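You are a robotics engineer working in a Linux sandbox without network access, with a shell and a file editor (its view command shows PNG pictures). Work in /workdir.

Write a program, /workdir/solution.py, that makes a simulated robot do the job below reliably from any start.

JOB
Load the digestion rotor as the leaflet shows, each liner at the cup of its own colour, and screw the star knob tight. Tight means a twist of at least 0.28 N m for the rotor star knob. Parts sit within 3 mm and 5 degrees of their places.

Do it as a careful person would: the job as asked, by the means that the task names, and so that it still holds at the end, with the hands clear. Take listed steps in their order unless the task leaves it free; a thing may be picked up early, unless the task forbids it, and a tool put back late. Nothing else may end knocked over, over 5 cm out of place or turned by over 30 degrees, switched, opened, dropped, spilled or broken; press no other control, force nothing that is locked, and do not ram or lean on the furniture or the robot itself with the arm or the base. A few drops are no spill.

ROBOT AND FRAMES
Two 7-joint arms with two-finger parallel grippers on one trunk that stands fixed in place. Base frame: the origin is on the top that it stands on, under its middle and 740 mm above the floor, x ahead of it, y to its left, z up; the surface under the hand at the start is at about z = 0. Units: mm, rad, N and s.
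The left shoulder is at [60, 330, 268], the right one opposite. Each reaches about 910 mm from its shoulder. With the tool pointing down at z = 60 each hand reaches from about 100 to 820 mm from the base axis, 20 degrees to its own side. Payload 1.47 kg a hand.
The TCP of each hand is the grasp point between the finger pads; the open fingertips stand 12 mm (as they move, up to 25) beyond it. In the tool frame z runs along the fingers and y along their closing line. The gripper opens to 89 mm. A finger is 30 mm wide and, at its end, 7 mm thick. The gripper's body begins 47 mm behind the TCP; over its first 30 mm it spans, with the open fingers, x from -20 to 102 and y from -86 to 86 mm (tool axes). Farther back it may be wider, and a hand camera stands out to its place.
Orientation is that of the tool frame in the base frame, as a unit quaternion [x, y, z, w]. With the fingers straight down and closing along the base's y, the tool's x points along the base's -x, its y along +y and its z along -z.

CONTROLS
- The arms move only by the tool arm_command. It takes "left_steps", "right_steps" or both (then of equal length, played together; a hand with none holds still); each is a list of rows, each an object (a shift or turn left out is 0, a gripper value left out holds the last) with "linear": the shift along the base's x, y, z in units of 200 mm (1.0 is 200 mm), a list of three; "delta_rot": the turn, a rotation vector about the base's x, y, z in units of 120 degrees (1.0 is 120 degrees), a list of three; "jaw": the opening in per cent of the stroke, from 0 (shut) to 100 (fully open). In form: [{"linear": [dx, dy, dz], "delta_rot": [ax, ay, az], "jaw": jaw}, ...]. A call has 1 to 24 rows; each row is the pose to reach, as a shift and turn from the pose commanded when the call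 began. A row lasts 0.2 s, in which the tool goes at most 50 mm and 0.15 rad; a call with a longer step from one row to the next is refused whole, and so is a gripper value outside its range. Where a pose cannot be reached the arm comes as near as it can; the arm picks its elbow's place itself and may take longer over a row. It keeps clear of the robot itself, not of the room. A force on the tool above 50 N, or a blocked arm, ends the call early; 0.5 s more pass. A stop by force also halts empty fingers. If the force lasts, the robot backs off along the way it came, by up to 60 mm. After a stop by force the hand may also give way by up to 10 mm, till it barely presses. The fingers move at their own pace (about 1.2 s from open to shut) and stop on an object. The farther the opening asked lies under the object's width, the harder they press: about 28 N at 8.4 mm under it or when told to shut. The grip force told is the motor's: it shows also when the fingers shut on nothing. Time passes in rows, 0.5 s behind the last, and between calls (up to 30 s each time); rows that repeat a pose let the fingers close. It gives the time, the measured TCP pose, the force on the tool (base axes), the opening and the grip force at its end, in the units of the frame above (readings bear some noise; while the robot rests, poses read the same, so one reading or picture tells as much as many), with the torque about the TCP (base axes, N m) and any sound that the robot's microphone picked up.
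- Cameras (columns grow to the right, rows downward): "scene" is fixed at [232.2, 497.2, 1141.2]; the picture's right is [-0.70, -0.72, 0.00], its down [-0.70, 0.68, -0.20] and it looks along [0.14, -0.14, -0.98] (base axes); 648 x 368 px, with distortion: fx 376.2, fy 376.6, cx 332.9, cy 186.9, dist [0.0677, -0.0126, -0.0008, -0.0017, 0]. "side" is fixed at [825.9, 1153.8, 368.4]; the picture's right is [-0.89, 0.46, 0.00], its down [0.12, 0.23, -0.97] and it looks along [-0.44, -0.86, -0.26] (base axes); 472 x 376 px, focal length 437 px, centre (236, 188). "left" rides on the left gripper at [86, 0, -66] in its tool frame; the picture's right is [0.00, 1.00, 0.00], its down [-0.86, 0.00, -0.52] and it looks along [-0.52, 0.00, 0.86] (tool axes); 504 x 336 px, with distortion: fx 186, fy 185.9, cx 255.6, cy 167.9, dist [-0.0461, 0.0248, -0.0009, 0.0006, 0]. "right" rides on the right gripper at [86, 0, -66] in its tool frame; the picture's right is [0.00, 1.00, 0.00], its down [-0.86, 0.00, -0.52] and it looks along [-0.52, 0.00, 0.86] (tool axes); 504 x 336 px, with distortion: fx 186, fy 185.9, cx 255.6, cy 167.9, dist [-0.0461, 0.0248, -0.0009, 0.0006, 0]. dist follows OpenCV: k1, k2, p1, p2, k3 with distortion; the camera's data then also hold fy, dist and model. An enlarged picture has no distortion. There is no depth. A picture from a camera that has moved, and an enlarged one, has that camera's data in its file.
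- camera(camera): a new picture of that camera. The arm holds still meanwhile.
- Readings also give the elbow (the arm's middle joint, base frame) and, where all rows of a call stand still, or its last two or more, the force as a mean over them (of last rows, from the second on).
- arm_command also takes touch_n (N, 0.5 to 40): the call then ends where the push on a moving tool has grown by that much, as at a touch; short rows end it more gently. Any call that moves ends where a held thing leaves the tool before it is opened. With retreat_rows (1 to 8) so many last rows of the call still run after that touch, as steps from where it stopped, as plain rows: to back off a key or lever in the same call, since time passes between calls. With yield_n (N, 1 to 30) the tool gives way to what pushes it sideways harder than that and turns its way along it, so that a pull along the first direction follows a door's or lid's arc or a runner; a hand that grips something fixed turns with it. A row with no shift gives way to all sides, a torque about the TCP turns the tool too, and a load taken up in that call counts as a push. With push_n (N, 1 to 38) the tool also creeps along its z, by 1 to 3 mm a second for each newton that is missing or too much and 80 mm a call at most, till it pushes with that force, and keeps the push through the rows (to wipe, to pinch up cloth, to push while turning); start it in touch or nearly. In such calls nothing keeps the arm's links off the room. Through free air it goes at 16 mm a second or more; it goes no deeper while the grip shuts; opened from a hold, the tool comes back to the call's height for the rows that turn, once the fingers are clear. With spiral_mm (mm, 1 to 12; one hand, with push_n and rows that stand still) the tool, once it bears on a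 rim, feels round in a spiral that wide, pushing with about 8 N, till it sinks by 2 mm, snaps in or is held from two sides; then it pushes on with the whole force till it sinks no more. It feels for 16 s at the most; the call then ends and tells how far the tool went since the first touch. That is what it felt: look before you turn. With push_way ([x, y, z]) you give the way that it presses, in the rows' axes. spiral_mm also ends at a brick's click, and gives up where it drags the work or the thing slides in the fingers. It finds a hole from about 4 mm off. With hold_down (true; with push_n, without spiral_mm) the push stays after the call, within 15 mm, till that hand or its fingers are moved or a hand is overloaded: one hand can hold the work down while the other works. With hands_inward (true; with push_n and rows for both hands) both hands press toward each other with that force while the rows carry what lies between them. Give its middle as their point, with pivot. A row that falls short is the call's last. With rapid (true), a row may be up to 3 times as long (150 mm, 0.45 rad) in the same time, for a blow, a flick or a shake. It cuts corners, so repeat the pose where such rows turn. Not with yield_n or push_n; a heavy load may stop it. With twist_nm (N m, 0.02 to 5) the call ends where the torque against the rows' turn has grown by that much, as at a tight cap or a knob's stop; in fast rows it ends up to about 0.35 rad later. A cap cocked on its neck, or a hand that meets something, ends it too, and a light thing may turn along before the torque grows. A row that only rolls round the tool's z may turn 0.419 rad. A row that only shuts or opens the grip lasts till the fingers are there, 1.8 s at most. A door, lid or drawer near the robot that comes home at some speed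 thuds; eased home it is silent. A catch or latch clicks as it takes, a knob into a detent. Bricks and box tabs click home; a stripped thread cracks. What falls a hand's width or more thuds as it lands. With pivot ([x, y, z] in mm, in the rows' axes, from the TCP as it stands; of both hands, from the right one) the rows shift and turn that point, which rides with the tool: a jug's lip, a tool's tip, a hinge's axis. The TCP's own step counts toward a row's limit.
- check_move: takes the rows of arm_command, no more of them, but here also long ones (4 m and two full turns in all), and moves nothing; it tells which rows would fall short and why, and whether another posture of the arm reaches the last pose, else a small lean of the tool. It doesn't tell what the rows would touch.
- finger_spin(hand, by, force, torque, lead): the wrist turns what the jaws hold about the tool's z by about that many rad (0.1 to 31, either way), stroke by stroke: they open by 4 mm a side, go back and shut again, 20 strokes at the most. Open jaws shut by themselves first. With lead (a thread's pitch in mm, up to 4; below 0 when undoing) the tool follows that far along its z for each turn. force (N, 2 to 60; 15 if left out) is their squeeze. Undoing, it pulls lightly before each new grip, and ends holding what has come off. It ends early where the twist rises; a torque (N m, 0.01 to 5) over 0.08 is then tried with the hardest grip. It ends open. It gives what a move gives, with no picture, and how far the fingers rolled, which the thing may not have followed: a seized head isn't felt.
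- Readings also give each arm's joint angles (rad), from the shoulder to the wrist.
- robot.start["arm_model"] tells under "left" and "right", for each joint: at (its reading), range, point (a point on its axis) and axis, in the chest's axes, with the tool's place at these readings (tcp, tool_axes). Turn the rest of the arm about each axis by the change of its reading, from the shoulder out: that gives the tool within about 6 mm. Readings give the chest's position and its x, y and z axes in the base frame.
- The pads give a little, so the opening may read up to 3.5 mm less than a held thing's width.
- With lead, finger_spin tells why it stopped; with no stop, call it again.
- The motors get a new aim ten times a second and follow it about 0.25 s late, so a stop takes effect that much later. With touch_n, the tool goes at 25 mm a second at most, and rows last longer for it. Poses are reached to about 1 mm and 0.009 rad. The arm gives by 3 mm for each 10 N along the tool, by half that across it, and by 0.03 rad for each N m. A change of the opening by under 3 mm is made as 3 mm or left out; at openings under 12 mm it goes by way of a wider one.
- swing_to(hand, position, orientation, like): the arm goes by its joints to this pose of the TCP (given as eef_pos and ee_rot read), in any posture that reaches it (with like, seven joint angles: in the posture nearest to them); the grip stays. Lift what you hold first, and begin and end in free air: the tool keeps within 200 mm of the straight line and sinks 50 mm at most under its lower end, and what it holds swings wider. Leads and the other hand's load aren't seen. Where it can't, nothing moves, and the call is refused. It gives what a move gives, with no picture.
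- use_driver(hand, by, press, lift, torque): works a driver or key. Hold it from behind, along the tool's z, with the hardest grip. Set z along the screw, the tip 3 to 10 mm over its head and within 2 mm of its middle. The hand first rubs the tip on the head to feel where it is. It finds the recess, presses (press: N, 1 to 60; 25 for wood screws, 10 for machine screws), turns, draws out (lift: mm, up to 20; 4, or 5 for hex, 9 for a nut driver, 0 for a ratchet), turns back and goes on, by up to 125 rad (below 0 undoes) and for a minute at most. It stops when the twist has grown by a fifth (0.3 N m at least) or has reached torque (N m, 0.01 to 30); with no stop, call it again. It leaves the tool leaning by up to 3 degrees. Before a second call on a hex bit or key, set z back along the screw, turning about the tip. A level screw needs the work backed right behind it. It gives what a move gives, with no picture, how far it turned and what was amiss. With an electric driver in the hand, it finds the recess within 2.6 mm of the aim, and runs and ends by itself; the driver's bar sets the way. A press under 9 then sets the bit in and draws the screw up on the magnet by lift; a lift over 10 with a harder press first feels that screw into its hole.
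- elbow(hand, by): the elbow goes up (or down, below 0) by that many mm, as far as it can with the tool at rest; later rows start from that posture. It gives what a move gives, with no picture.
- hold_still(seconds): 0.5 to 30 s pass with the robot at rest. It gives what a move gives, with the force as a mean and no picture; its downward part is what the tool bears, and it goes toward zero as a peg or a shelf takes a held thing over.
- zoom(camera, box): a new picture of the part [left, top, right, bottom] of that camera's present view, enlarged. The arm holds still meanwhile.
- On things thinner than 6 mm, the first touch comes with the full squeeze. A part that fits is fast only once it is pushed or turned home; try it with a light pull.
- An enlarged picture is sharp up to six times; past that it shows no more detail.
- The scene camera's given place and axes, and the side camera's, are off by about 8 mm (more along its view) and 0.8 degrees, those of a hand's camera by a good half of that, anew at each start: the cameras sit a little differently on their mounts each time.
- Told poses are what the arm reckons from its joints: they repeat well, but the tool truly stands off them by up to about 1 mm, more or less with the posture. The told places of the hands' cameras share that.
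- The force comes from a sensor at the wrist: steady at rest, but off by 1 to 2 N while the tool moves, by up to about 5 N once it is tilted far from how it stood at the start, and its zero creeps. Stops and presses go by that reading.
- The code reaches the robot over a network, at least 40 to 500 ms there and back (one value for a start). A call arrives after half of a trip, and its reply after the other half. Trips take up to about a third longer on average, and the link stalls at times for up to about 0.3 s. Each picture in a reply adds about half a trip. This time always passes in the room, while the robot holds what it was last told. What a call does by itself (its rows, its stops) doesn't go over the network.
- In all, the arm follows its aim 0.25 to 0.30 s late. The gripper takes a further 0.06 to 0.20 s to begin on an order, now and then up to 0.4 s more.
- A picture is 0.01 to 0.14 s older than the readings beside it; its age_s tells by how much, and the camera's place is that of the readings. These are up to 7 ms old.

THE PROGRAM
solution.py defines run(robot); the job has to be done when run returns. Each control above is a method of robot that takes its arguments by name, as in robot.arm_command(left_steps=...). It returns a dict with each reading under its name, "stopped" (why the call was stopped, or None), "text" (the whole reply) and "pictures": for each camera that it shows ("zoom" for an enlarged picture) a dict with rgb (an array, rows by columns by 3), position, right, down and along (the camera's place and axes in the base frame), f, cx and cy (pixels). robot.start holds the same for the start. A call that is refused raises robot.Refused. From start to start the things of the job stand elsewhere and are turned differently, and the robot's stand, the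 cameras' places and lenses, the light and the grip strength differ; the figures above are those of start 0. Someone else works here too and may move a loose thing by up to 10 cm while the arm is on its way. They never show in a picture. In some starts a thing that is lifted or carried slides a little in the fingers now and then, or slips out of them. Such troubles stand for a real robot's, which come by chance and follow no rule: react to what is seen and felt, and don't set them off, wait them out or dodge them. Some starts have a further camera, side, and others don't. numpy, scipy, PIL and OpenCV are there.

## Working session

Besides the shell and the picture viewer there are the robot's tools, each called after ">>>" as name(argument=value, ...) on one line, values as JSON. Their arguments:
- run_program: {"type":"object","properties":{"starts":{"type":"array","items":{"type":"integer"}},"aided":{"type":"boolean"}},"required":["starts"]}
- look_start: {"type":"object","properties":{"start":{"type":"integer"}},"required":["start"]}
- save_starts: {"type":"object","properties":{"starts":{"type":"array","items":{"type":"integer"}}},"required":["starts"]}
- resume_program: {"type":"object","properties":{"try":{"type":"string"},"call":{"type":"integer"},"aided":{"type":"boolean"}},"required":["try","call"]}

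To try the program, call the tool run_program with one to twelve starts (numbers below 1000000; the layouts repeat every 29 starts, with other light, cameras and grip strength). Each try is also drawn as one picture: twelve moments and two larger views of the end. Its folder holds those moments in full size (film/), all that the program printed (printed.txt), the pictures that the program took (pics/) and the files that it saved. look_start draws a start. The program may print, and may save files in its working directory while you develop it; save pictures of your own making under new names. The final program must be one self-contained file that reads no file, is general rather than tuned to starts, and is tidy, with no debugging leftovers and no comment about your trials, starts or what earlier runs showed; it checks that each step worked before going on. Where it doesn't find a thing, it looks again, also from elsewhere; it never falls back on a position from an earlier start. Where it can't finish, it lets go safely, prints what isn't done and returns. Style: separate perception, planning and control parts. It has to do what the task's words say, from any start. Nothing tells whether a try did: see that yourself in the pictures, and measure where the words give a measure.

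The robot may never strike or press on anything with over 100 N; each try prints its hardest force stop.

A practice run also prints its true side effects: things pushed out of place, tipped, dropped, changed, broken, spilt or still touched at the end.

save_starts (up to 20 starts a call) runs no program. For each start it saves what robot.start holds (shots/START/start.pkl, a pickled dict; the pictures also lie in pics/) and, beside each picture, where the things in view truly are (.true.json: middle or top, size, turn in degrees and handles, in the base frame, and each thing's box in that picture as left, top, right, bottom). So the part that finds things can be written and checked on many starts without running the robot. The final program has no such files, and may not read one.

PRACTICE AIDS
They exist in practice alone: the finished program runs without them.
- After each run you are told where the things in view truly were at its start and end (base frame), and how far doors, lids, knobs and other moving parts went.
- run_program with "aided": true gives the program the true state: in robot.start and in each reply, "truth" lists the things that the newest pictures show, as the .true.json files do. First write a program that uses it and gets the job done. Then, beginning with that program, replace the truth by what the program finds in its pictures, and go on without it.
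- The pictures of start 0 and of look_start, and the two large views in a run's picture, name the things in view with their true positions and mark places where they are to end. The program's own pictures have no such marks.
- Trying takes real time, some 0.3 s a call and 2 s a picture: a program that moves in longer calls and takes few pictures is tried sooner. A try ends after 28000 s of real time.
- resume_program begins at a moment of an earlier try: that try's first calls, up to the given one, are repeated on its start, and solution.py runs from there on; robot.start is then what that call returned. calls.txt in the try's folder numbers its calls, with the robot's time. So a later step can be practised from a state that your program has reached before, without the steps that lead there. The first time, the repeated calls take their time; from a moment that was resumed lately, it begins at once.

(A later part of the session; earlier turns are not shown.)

```bash
cd /workdir && python3 build.py dev_log.py && wc -l solution.py src/*.py && cat build.py dev_log.py lg.sh
```

```text
  2481 solution.py
   230 src/a_head.py
   211 src/b_perception.py
   443 src/c_outline.py
   388 src/e_planning.py
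   252 src/g_control.py
   908 src/i_job.py
  4913 total
import glob,sys,re
def source(extra=()):
    return ''.join(open(f).read() for f in sorted(glob.glob('/workdir/src/*.py')))+''.join('\n\n'+open('/workdir/'+f).read() for f in extra)
def final():
    lines=[l for l in source().split('\n') if not re.match(r'\s*(if [^:]*: )?(log|debug_picture)\(',l) and not l.endswith('# dev')]
    return re.sub(r'\n{4,}','\n\n\n','\n'.join(lines))
def load():
    import os; t='/workdir/.built%d'%os.getpid(); open(t,'w').write(source()); os.replace(t,'/workdir/built.py')
    import importlib; sys.path.insert(0,'/workdir'); return importlib.import_module('built')
if __name__=='__main__':
    open('/workdir/solution.py','w').write((source(sys.argv[1:]) if sys.argv[1:] else final()).rstrip('\n')+'\n')
np.set_printoptions(precision=2, suppress=True, linewidth=200)
_N = [0]; _T = [None]
_LOG = []
def _fmt(a):
    if isinstance(a, (float, np.floating)): return "%.2f" % a
    if isinstance(a, (list, tuple)): return "[" + " ".join(map(_fmt, a)) + "]"
    return str(a)
def log(*args):
    with open("log.txt", "a") as f: f.write(" ".join(map(_fmt, args)) + "\n")
def debug_picture(pic, ts, others, name):
    im = cv2.resize(np.ascontiguousarray(pic.rgb[..., ::-1]), None, fx=1.5, fy=1.5)
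    for t in ts:
        P, _ = outline(pic, t, others)
        for u in (pic.project(t.pose.place(P)) + .5) * 1.5 - .5:
            cv2.circle(im, (int(u[0] * 8), int(u[1] * 8)), 5, (255, 0, 255), -1, cv2.LINE_AA, 3)
    _N[0] += 1
    cv2.imwrite("d%03d_%s.jpg" % (_N[0], name), im)
    log("   pic", _N[0])
_run = run
def run(robot):
    import pickle, time, builtins
    count = [0]
    class Spy:
        Refused = robot.Refused
        start = robot.start
        def __getattr__(self, name):
            def call(**k):
                count[0] += 1
                r = getattr(robot, name)(**k); _T[0] = r.get("truth")
                if r.get("stopped") or name in ("finger_spin", "elbow"): log("    [call %d %s] %s" % (count[0], name, r.get("stopped")), r["text"][:300].replace("\n", " | ") if name == "finger_spin" else "")
                return r
            return call
    global log, print
    _log = log
    def log(*a): _log("%3d" % count[0], *a)
    def print(*a): builtins.print(*a); log("PRINT", *a)
    t0 = time.time(); c0 = time.process_time()
    try: _run(Spy())
    finally: builtins.print("real %.0f s, cpu %.0f s, calls %d" % (time.time() - t0, time.process_time() - c0, count[0]))
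_find_held = find_held
def find_held(picture, part, tool, others):
    import pickle
    seen = _find_held(picture, part, tool, others)
    P = lambda pose: (pose.p, pose.R)
    pickle.dump(dict(pic={k: v for k, v in picture.__dict__.items() if k not in ("_maps", "told")}, told=P(picture.told), kind=part.kind.name, guess=P(part.pose), seen=P(seen.pose),
                     tool=P(tool), gap=2 * (others[0].kind.solids[1][1] - 6) + 4, truth=_T[0]), open("h%03d.pkl" % (_N[0] + 1), "wb"))
    return seen
#!/bin/bash
# the unusual lines of a try's log
grep -v -E "TRACE $|pic [0-9]|turned|measure |  off|coloured|confirm [a-z]+ 0\.[6-9]|sight rotor|elbow|arrived|swung|asked|fallen\?|gripped|parts \[|seated| put |down (True|False)|choice .* True|tight|wrench|found .* 0.00 0\.[0-5]" $1/log.txt | awk '!($2=="found" && $1<70)' | awk '!($2=="held" && $3>0.6)' | grep -v -E "pick [a-z]+ [A-Za-z]+ \[.* -?0\.  \] moved" | cut -c1-${2:-160}
```

```bash
cd /workdir && cat src/a_head.py src/g_control.py
```

```text
"""Load the digestion rotor: sleeves, liners, lids, clamping cross, then the star knob.

The file has five parts: the things and their sizes, perception, planning, control, and the job.
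Lengths are in mm, angles in rad, forces in N; places are in the robot's base frame.
"""
import itertools
from collections import Counter
from contextlib import contextmanager, suppress
from copy import copy
from dataclasses import dataclass, replace
from functools import lru_cache

import cv2
import numpy as np
from scipy.optimize import linear_sum_assignment, minimize
from scipy.spatial.transform import Rotation

# ======================================================================================
# The things and their sizes
# ======================================================================================

UP = np.array([0.0, 0.0, 1.0])
HUES = {"red": 2.0, "yellow": 46.0, "green": 140.0, "blue": 220.0}

PLATE_RADIUS, PLATE_TOP = 90.3, 12.0
CUP_CIRCLE, CUP_OUTER, CUP_INNER, CUP_TOP = 56.15, 26.6, 22.2, 35.9
POST_RADIUS, POST_TOP = 14.0, 121.5
SPINDLE_RADIUS, SPINDLE_TIP, SPINDLE_TOP = 5.0, 4.1, 167.2
THREAD_LENGTH, THREAD_PITCH = 8.8, 1.5
LEAFLET_WIDTH, LEAFLET_LENGTH, LEAFLET_LEAN = 420.0, 300.0, np.radians(30)
WALL_BEHIND_LEAFLET, WALL_LEFT_OF_LEAFLET = 200.0, 1080.0   # the bench stands in a corner


def turn(angle):
    """The rotation matrix of a turn about the vertical."""
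    c, s = np.cos(angle), np.sin(angle)
    return np.array([[c, -s, 0.0], [s, c, 0.0], [0.0, 0.0, 1.0]])


def spin(vector):
    """The rotation matrix of a rotation vector."""
    return Rotation.from_rotvec(vector).as_matrix()


def unit(vector):
    return vector / np.linalg.norm(vector, axis=-1, keepdims=True)


def turn_between(a, b):
    """The smallest rotation that takes one unit vector to another."""
    axis = np.cross(a, b)
    if np.linalg.norm(axis) < 1e-9:
        axis = np.cross(a, np.roll(a, 1) + 0.1) * 1e-9
    return spin(unit(axis) * np.arctan2(np.linalg.norm(axis), np.dot(a, b)))


def heading(vector):
    return np.arctan2(vector[..., 1], vector[..., 0])


def toward(angle):
    """Level unit vectors with these headings."""
    return np.stack([np.cos(angle), np.sin(angle), np.zeros_like(angle)], axis=-1)


def wrap(angle, period=2 * np.pi):
    return (angle + period / 2) % period - period / 2


def level_distance(a, b):
    return np.linalg.norm((np.asarray(a) - b)[..., :2], axis=-1)


@dataclass(frozen=True, eq=False)
class Pose:
    """A place and an orientation. A thing's own origin is the middle of its underside."""
    p: np.ndarray
    R: np.ndarray

    @staticmethod
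    def standing(x, y, z=0.0, yaw=0.0):
        return Pose(np.array([x, y, z], float), turn(yaw))

    def __matmul__(self, other):
        return Pose(self.p + self.R @ other.p, self.R @ other.R)

    def inverse(self):
        return Pose(-self.R.T @ self.p, self.R.T)

    def place(self, points):
        return np.asarray(points) @ self.R.T + self.p

    def shifted(self, shift):
        return Pose(self.p + shift, self.R)

    def raised(self, height):
        return self.shifted(height * UP)

    def is_near(self, other, distance, angle):
        return np.linalg.norm(self.p - other.p) < distance and np.trace(self.R.T @ other.R) > 1 + 2 * np.cos(angle)

    @property
    def yaw(self):
        return heading(self.R[:, 0])

    @property
    def tilt(self):
        return np.arccos(np.clip(self.R[2, 2], -1, 1))


@dataclass(frozen=True, eq=False)
class Kind:
    """What all things of one kind share."""
    name: str
    solids: tuple        # upright cylinders: x, y, radius, bottom, top
    period: float = 0.0  # the turn after which it looks the same; 0 for a round thing

    @property
    def height(self):
        return max(solid[4] for solid in self.solids)

    @property
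    def long(self):
        """Whether it is a tube, which topples more easily than it rights itself."""
        return self.height > 2 * self.radius

    @property
    def radius(self):
        return max(np.hypot(solid[0], solid[1]) + solid[2] for solid in self.solids)


def fourfold(distance, radius, bottom, top):
    return tuple((x, y, radius, bottom, top) for x, y, _ in distance * toward(np.arange(4) * np.pi / 2))


SLEEVE = Kind("sleeve", ((0, 0, 20.0, 0, 84.0),))
LINER = Kind("liner", ((0, 0, 16.0, 0, 104.0),))
LID = Kind("lid", ((0, 0, 12.5, 0, 8.0), (0, 0, 18.0, 8.0, 13.0), (0, 0, 9.0, 13.0, 28.0)))
CROSS = Kind("cross", ((0, 0, 24.0, 0, 30.0),) + fourfold(CUP_CIRCLE, 19.0, 0, 10.0) + fourfold(31.0, 11.0, 0, 10.0),
             period=np.pi / 2)
KNOB = Kind("knob", ((0, 0, 10.0, 0, 7.0), (0, 0, 22.0, 7.0, 21.0)), period=2 * np.pi / 5)
ROTOR = Kind("rotor", ((0, 0, PLATE_RADIUS, 0, PLATE_TOP), (0, 0, POST_RADIUS, 0, POST_TOP),
                       (0, 0, SPINDLE_RADIUS, 0, SPINDLE_TOP)) + fourfold(CUP_CIRCLE, CUP_OUTER, 0, CUP_TOP),
             period=np.pi / 2)
KIT = {SLEEVE: 4, LINER: 4, LID: 4, CROSS: 1, KNOB: 1}


@dataclass(eq=False)
class Thing:
    kind: Kind
    pose: Pose
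    colour: str = None
    score: float = 0.0

    @property
    def top(self):
        return self.pose.place(self.kind.height * UP)

    @property
    def middle(self):
        return self.pose.place(self.kind.height / 2 * UP)

    @property
    def lowest(self):
        """The height of its lowest point."""
        return min(self.pose.place([x, y, z])[2] - radius * np.sin(self.pose.tilt)
                   for x, y, radius, *ends in self.kind.solids for z in ends)

    @property
    def upright(self):
        return self.pose.tilt < 0.06

    @property
    def stands(self):
        """Whether it stands upright on the table."""
        return self.upright and abs(self.pose.p[2]) < 3.0

    @property
    def toppled(self):
        return self.pose.tilt > 0.6

    @property
    def ball(self):
        """The middle and radius of a ball round the thing."""
        bottom = min(solid[3] for solid in self.kind.solids)
        half = (self.kind.height - bottom) / 2
        return self.pose.place((bottom + half) * UP), np.hypot(half, self.kind.radius)

    def shifted(self, shift):
        return replace(self, pose=self.pose.shifted(shift))

    def turned(self, rotation):
        """The thing turned about its middle."""
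        middle = self.middle
        return replace(self, pose=Pose(middle + rotation @ (self.pose.p - middle), rotation @ self.pose.R))

    def facing(self, direction):
        """A sleeve is the same at both ends: this takes the end toward a direction as its top."""
        return self.turned(spin(np.pi * self.pose.R[:, 1])) if self.kind is SLEEVE and self.pose.R[:, 2] @ direction < 0 else self


def arc(radius, z, count, centre=(0.0, 0.0), middle=0.0, span=2 * np.pi):
    """Points and tangents along a level arc."""
    angles = middle + ((np.arange(count) + 0.5) / count - 0.5) * span
    return radius * toward(angles) + [centre[0], centre[1], z], toward(angles + np.pi / 2)


def thing_skin(thing, scale=1.0):
    """Points on a thing's solids, or on a larger copy of it."""
    points = np.vstack([arc(radius, z, 12, (x, y))[0] for x, y, radius, bottom, top in thing.kind.solids
                        for z in np.linspace(bottom, top, int((top - bottom) / 25) + 2)])
    return thing.middle + scale * (thing.pose.place(points) - thing.middle)


def distance_to(thing, points):
    """The distance of points from a thing; below 0 inside it."""
    local = (points - thing.pose.p) @ thing.pose.R
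    distance = np.full(points.shape[:-1], np.inf)
    for x, y, radius, bottom, top in thing.kind.solids:
        aside = np.hypot(local[..., 0] - x, local[..., 1] - y) - radius
        above = np.maximum(bottom - local[..., 2], local[..., 2] - top)
        outside = np.hypot(np.maximum(aside, 0), np.maximum(above, 0))
        distance = np.minimum(distance, outside + np.minimum(np.maximum(aside, above), 0))
    return distance


def carried(frame, things):
    """Things with poses in some frame, now in the frame that this one is given in."""
    return [replace(thing, pose=frame @ thing.pose) for thing in things]



# ======================================================================================
# Control
# ======================================================================================

class Trouble(Exception):
    """A step went otherwise than planned; after a new look it may be tried again."""


def straight(start, goal, step=40.0):
    """Tool poses a row apart along a straight line."""
    shift, rotation = goal.p - start.p, Rotation.from_matrix(goal.R @ start.R.T).as_rotvec()
    count = int(np.ceil(max(np.linalg.norm(shift) / step, np.linalg.norm(rotation) / 0.12, 1)))
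    return [Pose(start.p + shift * i / count, spin(rotation * i / count) @ start.R) for i in range(1, count + 1)]


class Hand:
    """One arm with its gripper and camera."""
    ROWS_IN_A_CALL = 22

    def __init__(self, robot, side):
        self.robot, self.side, self.reading = robot, side, robot.start
        chest = Pose(np.array(self.reading["chest position"]), np.array(self.reading["chest axes"]).T)
        self.arm = Linkage(self.reading["arm_model"][side], chest)
        self.mount = np.zeros(6)
        self.lens = Picture(self.reading["pictures"][side], self.mount)
        self.camera_in_tool = self.tool.inverse() @ self.lens.told
        self.calibrated = False
        self.wary = False  # after bumping into something, it moves slowly and stops at a touch
        self.balked = []   # tool poses that the arm turned out not to reach
        self.held = None   # the part in the fingers, with its pose in the tool frame
        self.width = 0.0   # of what the fingers last closed on

    # ---- Readings

    def read(self, name):
        return np.asarray(self.reading[f"{self.side}_{name}"], float)

    @property
    def tool(self):
        return Pose(self.read("eef_pos"), Rotation.from_quat(self.read("ee_rot")).as_matrix())

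    @property
    def gap(self):
        return float(self.read("finger_gap"))

    @property
    def load(self):
        """The held part, in the base frame."""
        return replace(self.held, pose=self.tool @ self.held.pose)

    def shape(self, spare=Linkage.KEEP_OUT):
        return self.arm.shape(self.tool, self.read("elbow"), spare)

    def skin(self):
        """Points on the hand and on what it holds, which may slide down a little, in the tool frame."""
        skin = hand_skin(round(self.gap))
        return skin if self.held is None else np.vstack([skin, thing_skin(self.held), thing_skin(self.held) + [0, 0, 15]])

    @property
    def grips(self):
        """Whether the fingers press on something as wide as what they were to close on."""
        return -5.0 < self.gap - self.width < 3.0 and self.read("finger_force") > 5

    # ---- Pictures

    def picture(self):
        return Picture(self.robot.camera(camera=self.side)["pictures"][self.side], self.mount)

    def close_up(self, points):
        """An enlarged picture that holds these points."""
        view = copy(self.lens)
        view.told = self.tool @ self.camera_in_tool
        pixels = np.clip(view.project(points), 0, view.size)
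        size = view.size * np.clip(((np.ptp(pixels, axis=0) + 8) / view.size).max(), 1 / 6, 1)
        corner = np.clip((pixels.min(0) + pixels.max(0) - size) / 2, 0, view.size - size)
        box = [int(round(edge)) for edge in (*corner, *(corner + size))]
        return Picture(self.robot.zoom(camera=self.side, box=box)["pictures"]["zoom"], self.mount)

    # ---- Moves

    def rows(self, tools):
        now = self.tool
        return [{"linear": ((tool.p - now.p) / 200).tolist(),
                 "delta_rot": (Rotation.from_matrix(tool.R @ now.R.T).as_rotvec() / np.radians(120)).tolist()}
                for tool in tools]

    def call(self, method, **arguments):
        """One order to the robot; returns why it was stopped, or None."""
        try:
            self.reading = getattr(self.robot, method)(**arguments)
        except self.robot.Refused as refusal:
            raise Trouble(f"the robot refused a move: {refusal}")
        return self.reading["stopped"]

    def play(self, tools, **options):
        """Goes through tool poses, a row each; returns why it was stopped, or None."""
        calls = -(-len(tools) // self.ROWS_IN_A_CALL)
        for indices in np.array_split(np.arange(len(tools)), calls):
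            stopped = self.call("arm_command", **{f"{self.side}_steps": self.rows([tools[i] for i in indices])}, **options)
            if stopped:
                return stopped
            if not self.tool.is_near(tools[indices[-1]], 9.0, 0.1):
                log("short", self.reading["text"][:400])
                raise Trouble("the hand fell short of its goal")
        return None

    def check_way(self, goal):
        """Makes sure that the arm can go straight to a pose."""
        reply = self.robot.check_move(**{f"{self.side}_steps": self.rows(straight(self.tool, goal, 25.0))})
        if "fall short" in reply["text"]:
            log("check", reply["text"][:400])
            self.balked.append(goal)
            raise Trouble("the arm can't reach the pose")

    def check_arrival(self, goal, stopped):
        if stopped:
            self.wary |= "force" in stopped or "blocked" in stopped
            raise Trouble(f"a move was stopped: {stopped}")
        if not self.tool.is_near(goal, 4.0, 0.055):
            raise Trouble("the hand fell short of its goal")

    def follow(self, legs):
        """Goes along legs of tool poses, coming to rest at each corner."""
        tools = [tool for leg in legs for tool in leg + leg[-1:]]
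        if tools:
            self.check_arrival(tools[-1], self.play(tools + tools[-1:], **({"touch_n": 15.0} if self.wary else {})))

    def move(self, goal, step=40.0):
        self.follow([straight(self.tool, goal, step)])

    def swing(self, legs):
        """Goes along legs of tool poses by the joints, a few rows at a time."""
        for leg in legs:
            for indices in np.array_split(np.arange(len(leg)), -(-len(leg) // 7)):
                tool = leg[indices[-1]]
                stopped = self.call("swing_to", hand=self.side, position=tool.p.tolist(),
                                    orientation=Rotation.from_matrix(tool.R).as_quat().tolist(),
                                    like=self.arm.rough_joints(tool, self.read("joint angles")).tolist())
                log("swung", self.side, self.read("joint angles"), self.tool.p - tool.p)
                self.check_arrival(tool, stopped)

    def travel(self, goal, room):
        """Goes to a pose by a way that keeps clear of the room, and puts the elbow up.

        Rows give half of any turn about the column to the upper arm's own joint. Wound far, that joint flips the
        shoulder over, so wide turns go by the joints.
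        """
        start, joints = self.tool, self.read("joint angles")
        legs = plan_way(self.arm, room, start, goal, self.skin(), -self.arm.sense * joints[6])
        if legs is None:
            raise Trouble("there is no free way")
        turned = self.arm.sense * (polar(self.arm, goal)[0] - polar(self.arm, start)[0])
        if abs(joints[2] + turned / 2) > 0.95 and abs(joints[2]) < 2.0:
            self.swing(legs)
        else:
            self.follow(legs)
        tool = self.tool
        if np.linalg.norm(self.arm.posture(tool.p, tool.R)[0][1] - self.read("elbow")) > 70:
            self.call("elbow", hand=self.side, by=200)
        log("arrived", self.side, self.read("joint angles"))

    def feel_down(self, goal, edges=(), touch=4.0):
        """Goes straight down to a pose, slowly past the given tool heights; returns whether it touched."""
        heights, z = [], self.tool.p[2]
        while z > goal.p[2]:
            room_below = min([z - edge - 3.0 for edge in edges if z > edge - 2.5], default=20.0)
            z = max(z - np.clip(room_below, 1.2, 20.0), goal.p[2])
            heights.append(z)
        return bool(heights) and self.play([goal.raised(z - goal.p[2]) for z in heights], touch_n=touch) is not None

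    def twist(self, angle, step=0.25, pitch=0.0, axis=None, **options):
        """Turns the hand about an upright axis, following a thread's pitch; returns why it was stopped, or None."""
        arm = np.zeros(3) if axis is None else self.tool.p - axis
        rows = [{"linear": ((turn(turned) @ arm - arm + turned * pitch / (2 * np.pi) * UP) / 200).tolist(),
                 "delta_rot": [0.0, 0.0, turned / np.radians(120)]}
                for turned in np.linspace(0, angle, int(np.ceil(abs(angle) / step)) + 1)[1:].tolist()]
        return self.call("arm_command", **{f"{self.side}_steps": rows}, **options) if rows else None

    def set_gap(self, gap):
        self.call("arm_command", **{f"{self.side}_steps": [{"jaw": float(np.clip(100 * gap / FULL_GAP, 0, 100))}]})

    def close_on(self, width):
        self.width = width
        self.set_gap(width - 10)
        log("gripped", self.gap, self.read("finger_force"), self.read("contact_force"))
        if not self.grips:
            raise Trouble("the fingers did not close on the part")

    def release(self):
        self.set_gap(self.width + RELEASE_SPARE)
        self.held = None


class Wrench:
    """A hand round the knob, which turns it clockwise in strokes between two limits (in knob steps from `tool`)."""

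    def __init__(self, hand, tool, back, on):
        self.hand = hand
        self.tool = Pose(tool.p, turn(back * KNOB_STEP) @ tool.R)   # where the first stroke begins
        self.stroke = (back - on) * KNOB_STEP
        self.used = 0.0    # of the present stroke
        self.sunk = 0.0    # mm of thread since the start
        self.zero = None   # the torque read with open fingers

    @property
    def twist(self):
        return self.hand.read("moment")[2] - self.zero

    def take_hold(self, needed):
        """Grips the knob with that much of the stroke still to come, going back for it if need be."""
        hand = self.hand
        if self.zero is not None and self.stroke - self.used >= needed:
            return
        hand.set_gap(GRIPS[KNOB].width + PICK_SPARE)
        back = KNOB_STEP * np.floor(self.used / KNOB_STEP + 0.1)
        if hand.twist(back, step=0.4):
            raise Trouble("the hand was stopped on its way back")
        self.used -= back
        hand.move(Pose(self.tool.p - self.sunk * UP, turn(hand.tool.yaw) @ DOWN))
        self.zero = hand.read("moment")[2]
        hand.close_on(GRIPS[KNOB].width)

    def turn_on(self, angle, **options):
        start = self.hand.tool.yaw
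        stopped = self.hand.twist(-angle, pitch=THREAD_PITCH, **options)
        turned = (start - self.hand.tool.yaw + 0.3) % (2 * np.pi) - 0.3
        self.used += turned
        self.sunk += turned * THREAD_PITCH / (2 * np.pi)
        if angle > 0.02: log("  turned", angle, turned, self.sunk, self.hand.tool.p - self.tool.p + self.sunk * UP, self.hand.gap, self.hand.read("contact_force"), self.hand.read("moment"), self.twist)
        return stopped

    def run(self, slowly):
        """Turns the knob on while it goes lightly; returns whether it met resistance."""
        self.take_hold(0.3)
        step = 0.11 if slowly else 0.25
        return self.turn_on(min(self.stroke - self.used, 22 * step), step=step, twist_nm=0.1) is not None

    def tighten(self, wanted):
        """Turns on in small steps until the twist is what is wanted; returns the greatest twist.

        A single reading chatters while the pads are loaded, so the twist is the mean of the last few.
        """
        self.take_hold(0.9)
        readings, best = [], 0.0
        while best < wanted and len(readings) < (55 if best > 0.15 else 30):
            self.turn_on(0.016)
            readings.append(self.twist)
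            best = max(best, sum(readings[-7:]) / 7)
        log("  tight", best, len(readings), np.array(readings[-14:]))
        return best
```

>>> run_program(starts=[135,139,140,151,165,158])

```text
start 135: the program ran to its end; ended at 442 s after 267 calls; force stops 0; side effects: dr sleeve4 on the floor; picture: runs/040_start135/film.png
truly, at the start (base frame, mm): digestion rotor middle [323.0, 187.0, 84.0], turned -141.0 degrees; pressure sleeve middle [327.0, 487.0, 42.0], turned -2.0 degrees; red banded liner middle [194.0, -88.0, 52.0], turned -62.0 degrees; liner lid middle [530.0, 206.0, 14.0], turned 97.0 degrees; pressure sleeve middle [217.0, 336.0, 42.0], turned 72.0 degrees; yellow banded liner middle [202.0, 13.0, 52.0], turned -23.0 degrees; liner lid middle [149.0, 270.0, 14.0], turned -15.0 degrees; pressure sleeve middle [437.0, 372.0, 42.0], turned -49.0 degrees; green banded liner middle [289.0, -38.0, 52.0], turned -157.0 degrees; liner lid middle [260.0, 49.0, 14.0], turned 58.0 degrees; pressure sleeve middle [627.0, 434.0, 42.0], turned -96.0 degrees; blue banded liner middle [166.0, 118.0, 52.0], turned 69.0 degrees; liner lid middle [368.0, 33.0, 14.0], turned -114.0 degrees; rotor clamping cross middle [700.0, 295.0, 15.0], turned 134.0 degrees; rotor star knob middle [110.0, 51.0, 11.0], turned -1.0 degrees; leaflet middle [513.0, -30.0, 133.0], turned -135.0 degrees
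truly, at the end (base frame, mm): digestion rotor middle [323.0, 187.0, 84.0], turned -141.0 degrees; pressure sleeve middle [327.0, 487.0, 42.0], turned -2.0 degrees; red banded liner middle [194.0, -88.0, 52.0], turned -62.0 degrees; liner lid middle [530.0, 206.0, 14.0], turned 97.0 degrees; pressure sleeve middle [217.0, 336.0, 42.0], turned 72.0 degrees; yellow banded liner middle [202.0, 13.0, 52.0], turned -23.0 degrees; liner lid middle [149.0, 270.0, 14.0], turned -15.0 degrees; pressure sleeve middle [437.0, 372.0, 42.0], turned -49.0 degrees; green banded liner middle [289.0, -38.0, 52.0], turned -157.0 degrees; liner lid middle [260.0, 49.0, 14.0], turned 58.0 degrees; pressure sleeve middle [932.0, 702.0, -720.0], turned -128.0 degrees; blue banded liner middle [166.0, 118.0, 52.0], turned 69.0 degrees; liner lid middle [368.0, 33.0, 14.0], turned -114.0 degrees; rotor clamping cross middle [700.0, 295.0, 15.0], turned 134.0 degrees; rotor star knob middle [110.0, 51.0, 11.0], turned -1.0 degrees
sleeve at the yellow cup: a move was stopped: stopped in row 5 (left hand): the held thing left the tool; the commanded pose is now the measured one
sleeve at the yellow cup: the part is no longer where it was
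sleeve at the yellow cup: the part is no longer where it was
sleeve at the yellow cup: the part is no longer where it was
sleeve at the yellow cup: the part is no longer where it was
sleeve at the yellow cup: the part is no longer where it was
sleeve at the yellow cup: the part is no longer where it was
sleeve at the yellow cup: the part is no longer where it was
sleeve at the yellow cup: the part is no longer where it was
sleeve at the yellow cup: the part is no longer where it was
Stopped because 10 tries at one step failed. Not done: sleeve at the yellow cup, sleeve at the red cup, sleeve at the green cup, sleeve at the blue cup, liner at the yellow cup, liner at the red cup, liner at the green cup, liner at the blue cup, lid at the yellow cup, lid at the red cup, lid at the green cup, lid at the blue cup, cross, knob, tightening the knob.
real 400 s, cpu 213 s, calls 267

start 139: the program ran to its end; ended at 816 s after 473 calls; force stops 0; side effects: none; picture: runs/040_start139/film.png
truly, at the start (base frame, mm): digestion rotor middle [339.0, 198.0, 84.0], turned -135.0 degrees; pressure sleeve middle [256.0, 494.0, 42.0], turned -125.0 degrees; red banded liner middle [256.0, -88.0, 52.0], turned -51.0 degrees; liner lid middle [463.0, 385.0, 14.0], turned 34.0 degrees; pressure sleeve middle [567.0, 301.0, 42.0], turned 121.0 degrees; yellow banded liner middle [158.0, 127.0, 52.0], turned 168.0 degrees; liner lid middle [162.0, 278.0, 14.0], turned -41.0 degrees; pressure sleeve middle [643.0, 441.0, 42.0], turned -62.0 degrees; green banded liner middle [258.0, 14.0, 52.0], turned 144.0 degrees; liner lid middle [376.0, 414.0, 14.0], turned -23.0 degrees; pressure sleeve middle [492.0, 163.0, 42.0], turned 169.0 degrees; blue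 banded liner middle [68.0, 57.0, 52.0], turned 61.0 degrees; liner lid middle [392.0, 57.0, 14.0], turned -126.0 degrees; rotor clamping cross middle [522.0, 561.0, 15.0], turned 47.0 degrees; rotor star knob middle [146.0, -37.0, 11.0], turned -127.0 degrees; leaflet middle [560.0, -1.0, 133.0], turned -134.0 degrees
truly, at the end (base frame, mm): digestion rotor middle [338.0, 197.0, 84.0], turned -137.0 degrees; pressure sleeve middle [395.0, 195.0, 56.0], turned -176.0 degrees; red banded liner middle [340.0, 253.0, 66.0], turned 66.0 degrees; liner lid middle [340.0, 253.0, 124.0], turned 41.0 degrees; pressure sleeve middle [337.0, 141.0, 56.0], turned 29.0 degrees; yellow banded liner middle [282.0, 199.0, 66.0], turned 80.0 degrees; liner lid middle [395.0, 196.0, 124.0], turned -54.0 degrees; pressure sleeve middle [282.0, 199.0, 56.0], turned 136.0 degrees; green banded liner middle [337.0, 141.0, 66.0], turned 144.0 degrees; liner lid middle [282.0, 199.0, 124.0], turned -145.0 degrees; pressure sleeve middle [340.0, 253.0, 56.0], turned -103.0 degrees; blue banded liner middle [395.0, 195.0, 66.0], turned 128.0 degrees; liner lid middle [337.0, 141.0, 124.0], turned 165.0 degrees; rotor clamping cross middle [339.0, 198.0, 138.0], turned -47.0 degrees; rotor star knob middle [338.0, 197.0, 164.0], turned -98.0 degrees
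liner at the blue cup: a move was stopped: stopped in row 6 (left hand): the held thing left the tool; the commanded pose is now the measured one
lid at the yellow cup: the part is no longer where it was
The rotor is loaded and the knob tightened to 0.44 N m.
real 453 s, cpu 33 s, calls 473

start 140: the program ran to its end; ended at 704 s after 456 calls; force stops 0; side effects: none; picture: runs/040_start140/film.png
truly, at the start (base frame, mm): digestion rotor middle [301.0, 229.0, 84.0], turned -135.0 degrees; pressure sleeve middle [600.0, 281.0, 42.0], turned 31.0 degrees; red banded liner middle [250.0, -113.0, 52.0], turned -49.0 degrees; liner lid middle [522.0, 612.0, 14.0], turned -144.0 degrees; pressure sleeve middle [516.0, 364.0, 42.0], turned 11.0 degrees; yellow banded liner middle [175.0, 152.0, 52.0], turned 137.0 degrees; liner lid middle [422.0, 291.0, 14.0], turned -41.0 degrees; pressure sleeve middle [547.0, 199.0, 42.0], turned -76.0 degrees; green banded liner middle [365.0, 88.0, 52.0], turned 123.0 degrees; liner lid middle [264.0, 21.0, 14.0], turned 101.0 degrees; pressure sleeve middle [449.0, 152.0, 42.0], turned -124.0 degrees; blue banded liner middle [202.0, -15.0, 52.0], turned 138.0 degrees; liner lid middle [130.0, 247.0, 14.0], turned -117.0 degrees; rotor clamping cross middle [770.0, 377.0, 15.0], turned -95.0 degrees; rotor star knob middle [126.0, -98.0, 11.0], turned 156.0 degrees; leaflet middle [550.0, -19.0, 133.0], turned -136.0 degrees
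truly, at the end (base frame, mm): digestion rotor middle [301.0, 229.0, 84.0], turned -135.0 degrees; pressure sleeve middle [357.0, 229.0, 56.0], turned 0.0 degrees; red banded liner middle [300.0, 285.0, 66.0], turned 129.0 degrees; liner lid middle [245.0, 228.0, 124.0], turned 66.0 degrees; pressure sleeve middle [300.0, 285.0, 56.0], turned 89.0 degrees; yellow banded liner middle [245.0, 229.0, 66.0], turned 48.0 degrees; liner lid middle [301.0, 173.0, 124.0], turned -81.0 degrees; pressure sleeve middle [301.0, 173.0, 56.0], turned -156.0 degrees; green banded liner middle [301.0, 173.0, 66.0], turned 113.0 degrees; liner lid middle [300.0, 285.0, 124.0], turned 171.0 degrees; pressure sleeve middle [245.0, 229.0, 56.0], turned 106.0 degrees; blue banded liner middle [357.0, 229.0, 66.0], turned -164.0 degrees; liner lid middle [357.0, 229.0, 124.0], turned -76.0 degrees; rotor clamping cross middle [301.0, 229.0, 138.0], turned 135.0 degrees; rotor star knob middle [301.0, 229.0, 164.0], turned -160.0 degrees
The rotor is loaded and the knob tightened to 0.45 N m.
real 432 s, cpu 42 s, calls 456

start 151: the program ran to its end; ended at 688 s after 468 calls; force stops 0; side effects: none; picture: runs/040_start151/film.png
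truly, at the start (base frame, mm): digestion rotor middle [333.0, 281.0, 84.0], turned -4.0 degrees; pressure sleeve middle [94.0, 245.0, 42.0], turned 168.0 degrees; red banded liner middle [402.0, 52.0, 52.0], turned -44.0 degrees; liner lid middle [201.0, 568.0, 14.0], turned 46.0 degrees; pressure sleeve middle [166.0, 312.0, 42.0], turned -7.0 degrees; yellow banded liner middle [337.0, 112.0, 52.0], turned -136.0 degrees; liner lid middle [163.0, 227.0, 14.0], turned 8.0 degrees; pressure sleeve middle [258.0, 460.0, 42.0], turned -120.0 degrees; green banded liner middle [405.0, 137.0, 52.0], turned -53.0 degrees; liner lid middle [71.0, 154.0, 14.0], turned 60.0 degrees; pressure sleeve middle [510.0, 554.0, 42.0], turned -63.0 degrees; blue banded liner middle [268.0, 60.0, 52.0], turned -174.0 degrees; liner lid middle [457.0, -62.0, 14.0], turned 103.0 degrees; rotor clamping cross middle [248.0, 680.0, 15.0], turned -89.0 degrees; rotor star knob middle [230.0, -28.0, 11.0], turned -87.0 degrees; weighing paper box middle [628.0, -320.0, 25.0], turned -84.0 degrees
truly, at the end (base frame, mm): digestion rotor middle [333.0, 281.0, 84.0], turned -12.0 degrees; pressure sleeve middle [380.0, 311.0, 56.0], turned -120.0 degrees; red banded liner middle [286.0, 251.0, 66.0], turned -114.0 degrees; liner lid middle [303.0, 327.0, 124.0], turned 29.0 degrees; pressure sleeve middle [363.0, 234.0, 56.0], turned -14.0 degrees; yellow banded liner middle [363.0, 234.0, 66.0], turned -116.0 degrees; liner lid middle [363.0, 234.0, 124.0], turned 31.0 degrees; pressure sleeve middle [303.0, 328.0, 56.0], turned -68.0 degrees; green banded liner middle [380.0, 311.0, 66.0], turned -24.0 degrees; liner lid middle [380.0, 311.0, 124.0], turned 123.0 degrees; pressure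 sleeve middle [286.0, 251.0, 56.0], turned 130.0 degrees; blue banded liner middle [303.0, 327.0, 66.0], turned -42.0 degrees; liner lid middle [286.0, 251.0, 124.0], turned 56.0 degrees; rotor clamping cross middle [333.0, 280.0, 138.0], turned 168.0 degrees; rotor star knob middle [333.0, 281.0, 164.0], turned -53.0 degrees
The rotor is loaded and the knob tightened to 0.43 N m.
real 441 s, cpu 34 s, calls 468

start 165: the program ran to its end; ended at 959 s after 544 calls; force stops 0; side effects: none; picture: runs/040_start165/film.png
truly, at the start (base frame, mm): digestion rotor middle [332.0, 178.0, 84.0], turned -131.0 degrees; pressure sleeve middle [593.0, 343.0, 42.0], turned 132.0 degrees; red banded liner middle [217.0, 3.0, 52.0], turned -104.0 degrees; liner lid middle [268.0, 341.0, 14.0], turned 117.0 degrees; pressure sleeve middle [461.0, 281.0, 42.0], turned -51.0 degrees; yellow banded liner middle [161.0, 296.0, 52.0], turned -97.0 degrees; liner lid middle [562.0, 425.0, 14.0], turned 167.0 degrees; pressure sleeve middle [376.0, 363.0, 42.0], turned 58.0 degrees; green banded liner middle [231.0, 83.0, 52.0], turned 172.0 degrees; liner lid middle [170.0, 148.0, 14.0], turned 52.0 degrees; pressure sleeve middle [514.0, 497.0, 42.0], turned 142.0 degrees; blue banded liner middle [169.0, 35.0, 52.0], turned -36.0 degrees; liner lid middle [101.0, 203.0, 14.0], turned -165.0 degrees; rotor clamping cross middle [711.0, 440.0, 15.0], turned -67.0 degrees; rotor star knob middle [60.0, 71.0, 11.0], turned -167.0 degrees; leaflet middle [604.0, 44.0, 133.0], turned -138.0 degrees
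truly, at the end (base frame, mm): digestion rotor middle [332.0, 178.0, 84.0], turned -131.0 degrees; pressure sleeve middle [389.0, 181.0, 56.0], turned 103.0 degrees; red banded liner middle [328.0, 233.0, 66.0], turned 16.0 degrees; liner lid middle [328.0, 233.0, 124.0], turned 142.0 degrees; pressure sleeve middle [328.0, 234.0, 56.0], turned 35.0 degrees; yellow banded liner middle [277.0, 174.0, 66.0], turned 158.0 degrees; liner lid middle [276.0, 174.0, 124.0], turned 18.0 degrees; pressure sleeve middle [336.0, 122.0, 56.0], turned -29.0 degrees; green banded liner middle [337.0, 123.0, 66.0], turned 174.0 degrees; liner lid middle [336.0, 122.0, 124.0], turned 77.0 degrees; pressure sleeve middle [276.0, 174.0, 56.0], turned -49.0 degrees; blue banded liner middle [389.0, 181.0, 66.0], turned 20.0 degrees; liner lid middle [388.0, 181.0, 124.0], turned -110.0 degrees; rotor clamping cross middle [332.0, 178.0, 138.0], turned -131.0 degrees; rotor star knob middle [332.0, 178.0, 164.0], turned -42.0 degrees
sleeve at the yellow cup: a move was stopped: stopped in row 5 (left hand): the held thing left the tool; the commanded pose is now the measured one
lid at the yellow cup: a move was stopped: stopped in row 12 (left hand): the held thing left the tool; the commanded pose is now the measured one
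The rotor is loaded and the knob tightened to 0.44 N m.
real 534 s, cpu 44 s, calls 544

start 158: the program ran to its end; ended at 706 s after 455 calls; force stops 0; side effects: none; picture: runs/040_start158/film.png
truly, at the start (base frame, mm): digestion rotor middle [184.0, 174.0, 84.0], turned -47.0 degrees; pressure sleeve middle [436.0, 273.0, 42.0], turned -38.0 degrees; red banded liner middle [231.0, -88.0, 52.0], turned -71.0 degrees; liner lid middle [347.0, 413.0, 14.0], turned -135.0 degrees; pressure sleeve middle [334.0, 248.0, 42.0], turned -47.0 degrees; yellow banded liner middle [157.0, -48.0, 52.0], turned -114.0 degrees; liner lid middle [386.0, 98.0, 14.0], turned 175.0 degrees; pressure sleeve middle [372.0, 319.0, 42.0], turned -129.0 degrees; green banded liner middle [308.0, -9.0, 52.0], turned 38.0 degrees; liner lid middle [168.0, -135.0, 14.0], turned -97.0 degrees; pressure sleeve middle [584.0, 238.0, 42.0], turned -116.0 degrees; blue banded liner middle [85.0, 39.0, 52.0], turned 34.0 degrees; liner lid middle [242.0, 10.0, 14.0], turned -77.0 degrees; rotor clamping cross middle [554.0, 485.0, 15.0], turned -64.0 degrees; rotor star knob middle [97.0, -104.0, 11.0], turned 11.0 degrees; leaflet middle [500.0, -44.0, 133.0], turned -133.0 degrees
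truly, at the end (base frame, mm): digestion rotor middle [184.0, 174.0, 84.0], turned -48.0 degrees; pressure sleeve middle [181.0, 118.0, 56.0], turned -81.0 degrees; red banded liner middle [128.0, 176.0, 66.0], turned -177.0 degrees; liner lid middle [240.0, 170.0, 124.0], turned 172.0 degrees; pressure sleeve middle [186.0, 229.0, 56.0], turned 31.0 degrees; yellow banded liner middle [181.0, 117.0, 66.0], turned -97.0 degrees; liner lid middle [128.0, 176.0, 124.0], turned 103.0 degrees; pressure sleeve middle [240.0, 171.0, 56.0], turned -161.0 degrees; green banded liner middle [240.0, 171.0, 66.0], turned 68.0 degrees; liner lid middle [181.0, 117.0, 124.0], turned -100.0 degrees; pressure sleeve middle [128.0, 176.0, 56.0], turned 71.0 degrees; blue banded liner middle [187.0, 229.0, 66.0], turned -108.0 degrees; liner lid middle [187.0, 229.0, 124.0], turned -10.0 degrees; rotor clamping cross middle [184.0, 173.0, 138.0], turned -138.0 degrees; rotor star knob middle [184.0, 174.0, 164.0], turned 26.0 degrees
The rotor is loaded and the knob tightened to 0.44 N m.
real 428 s, cpu 45 s, calls 455
```

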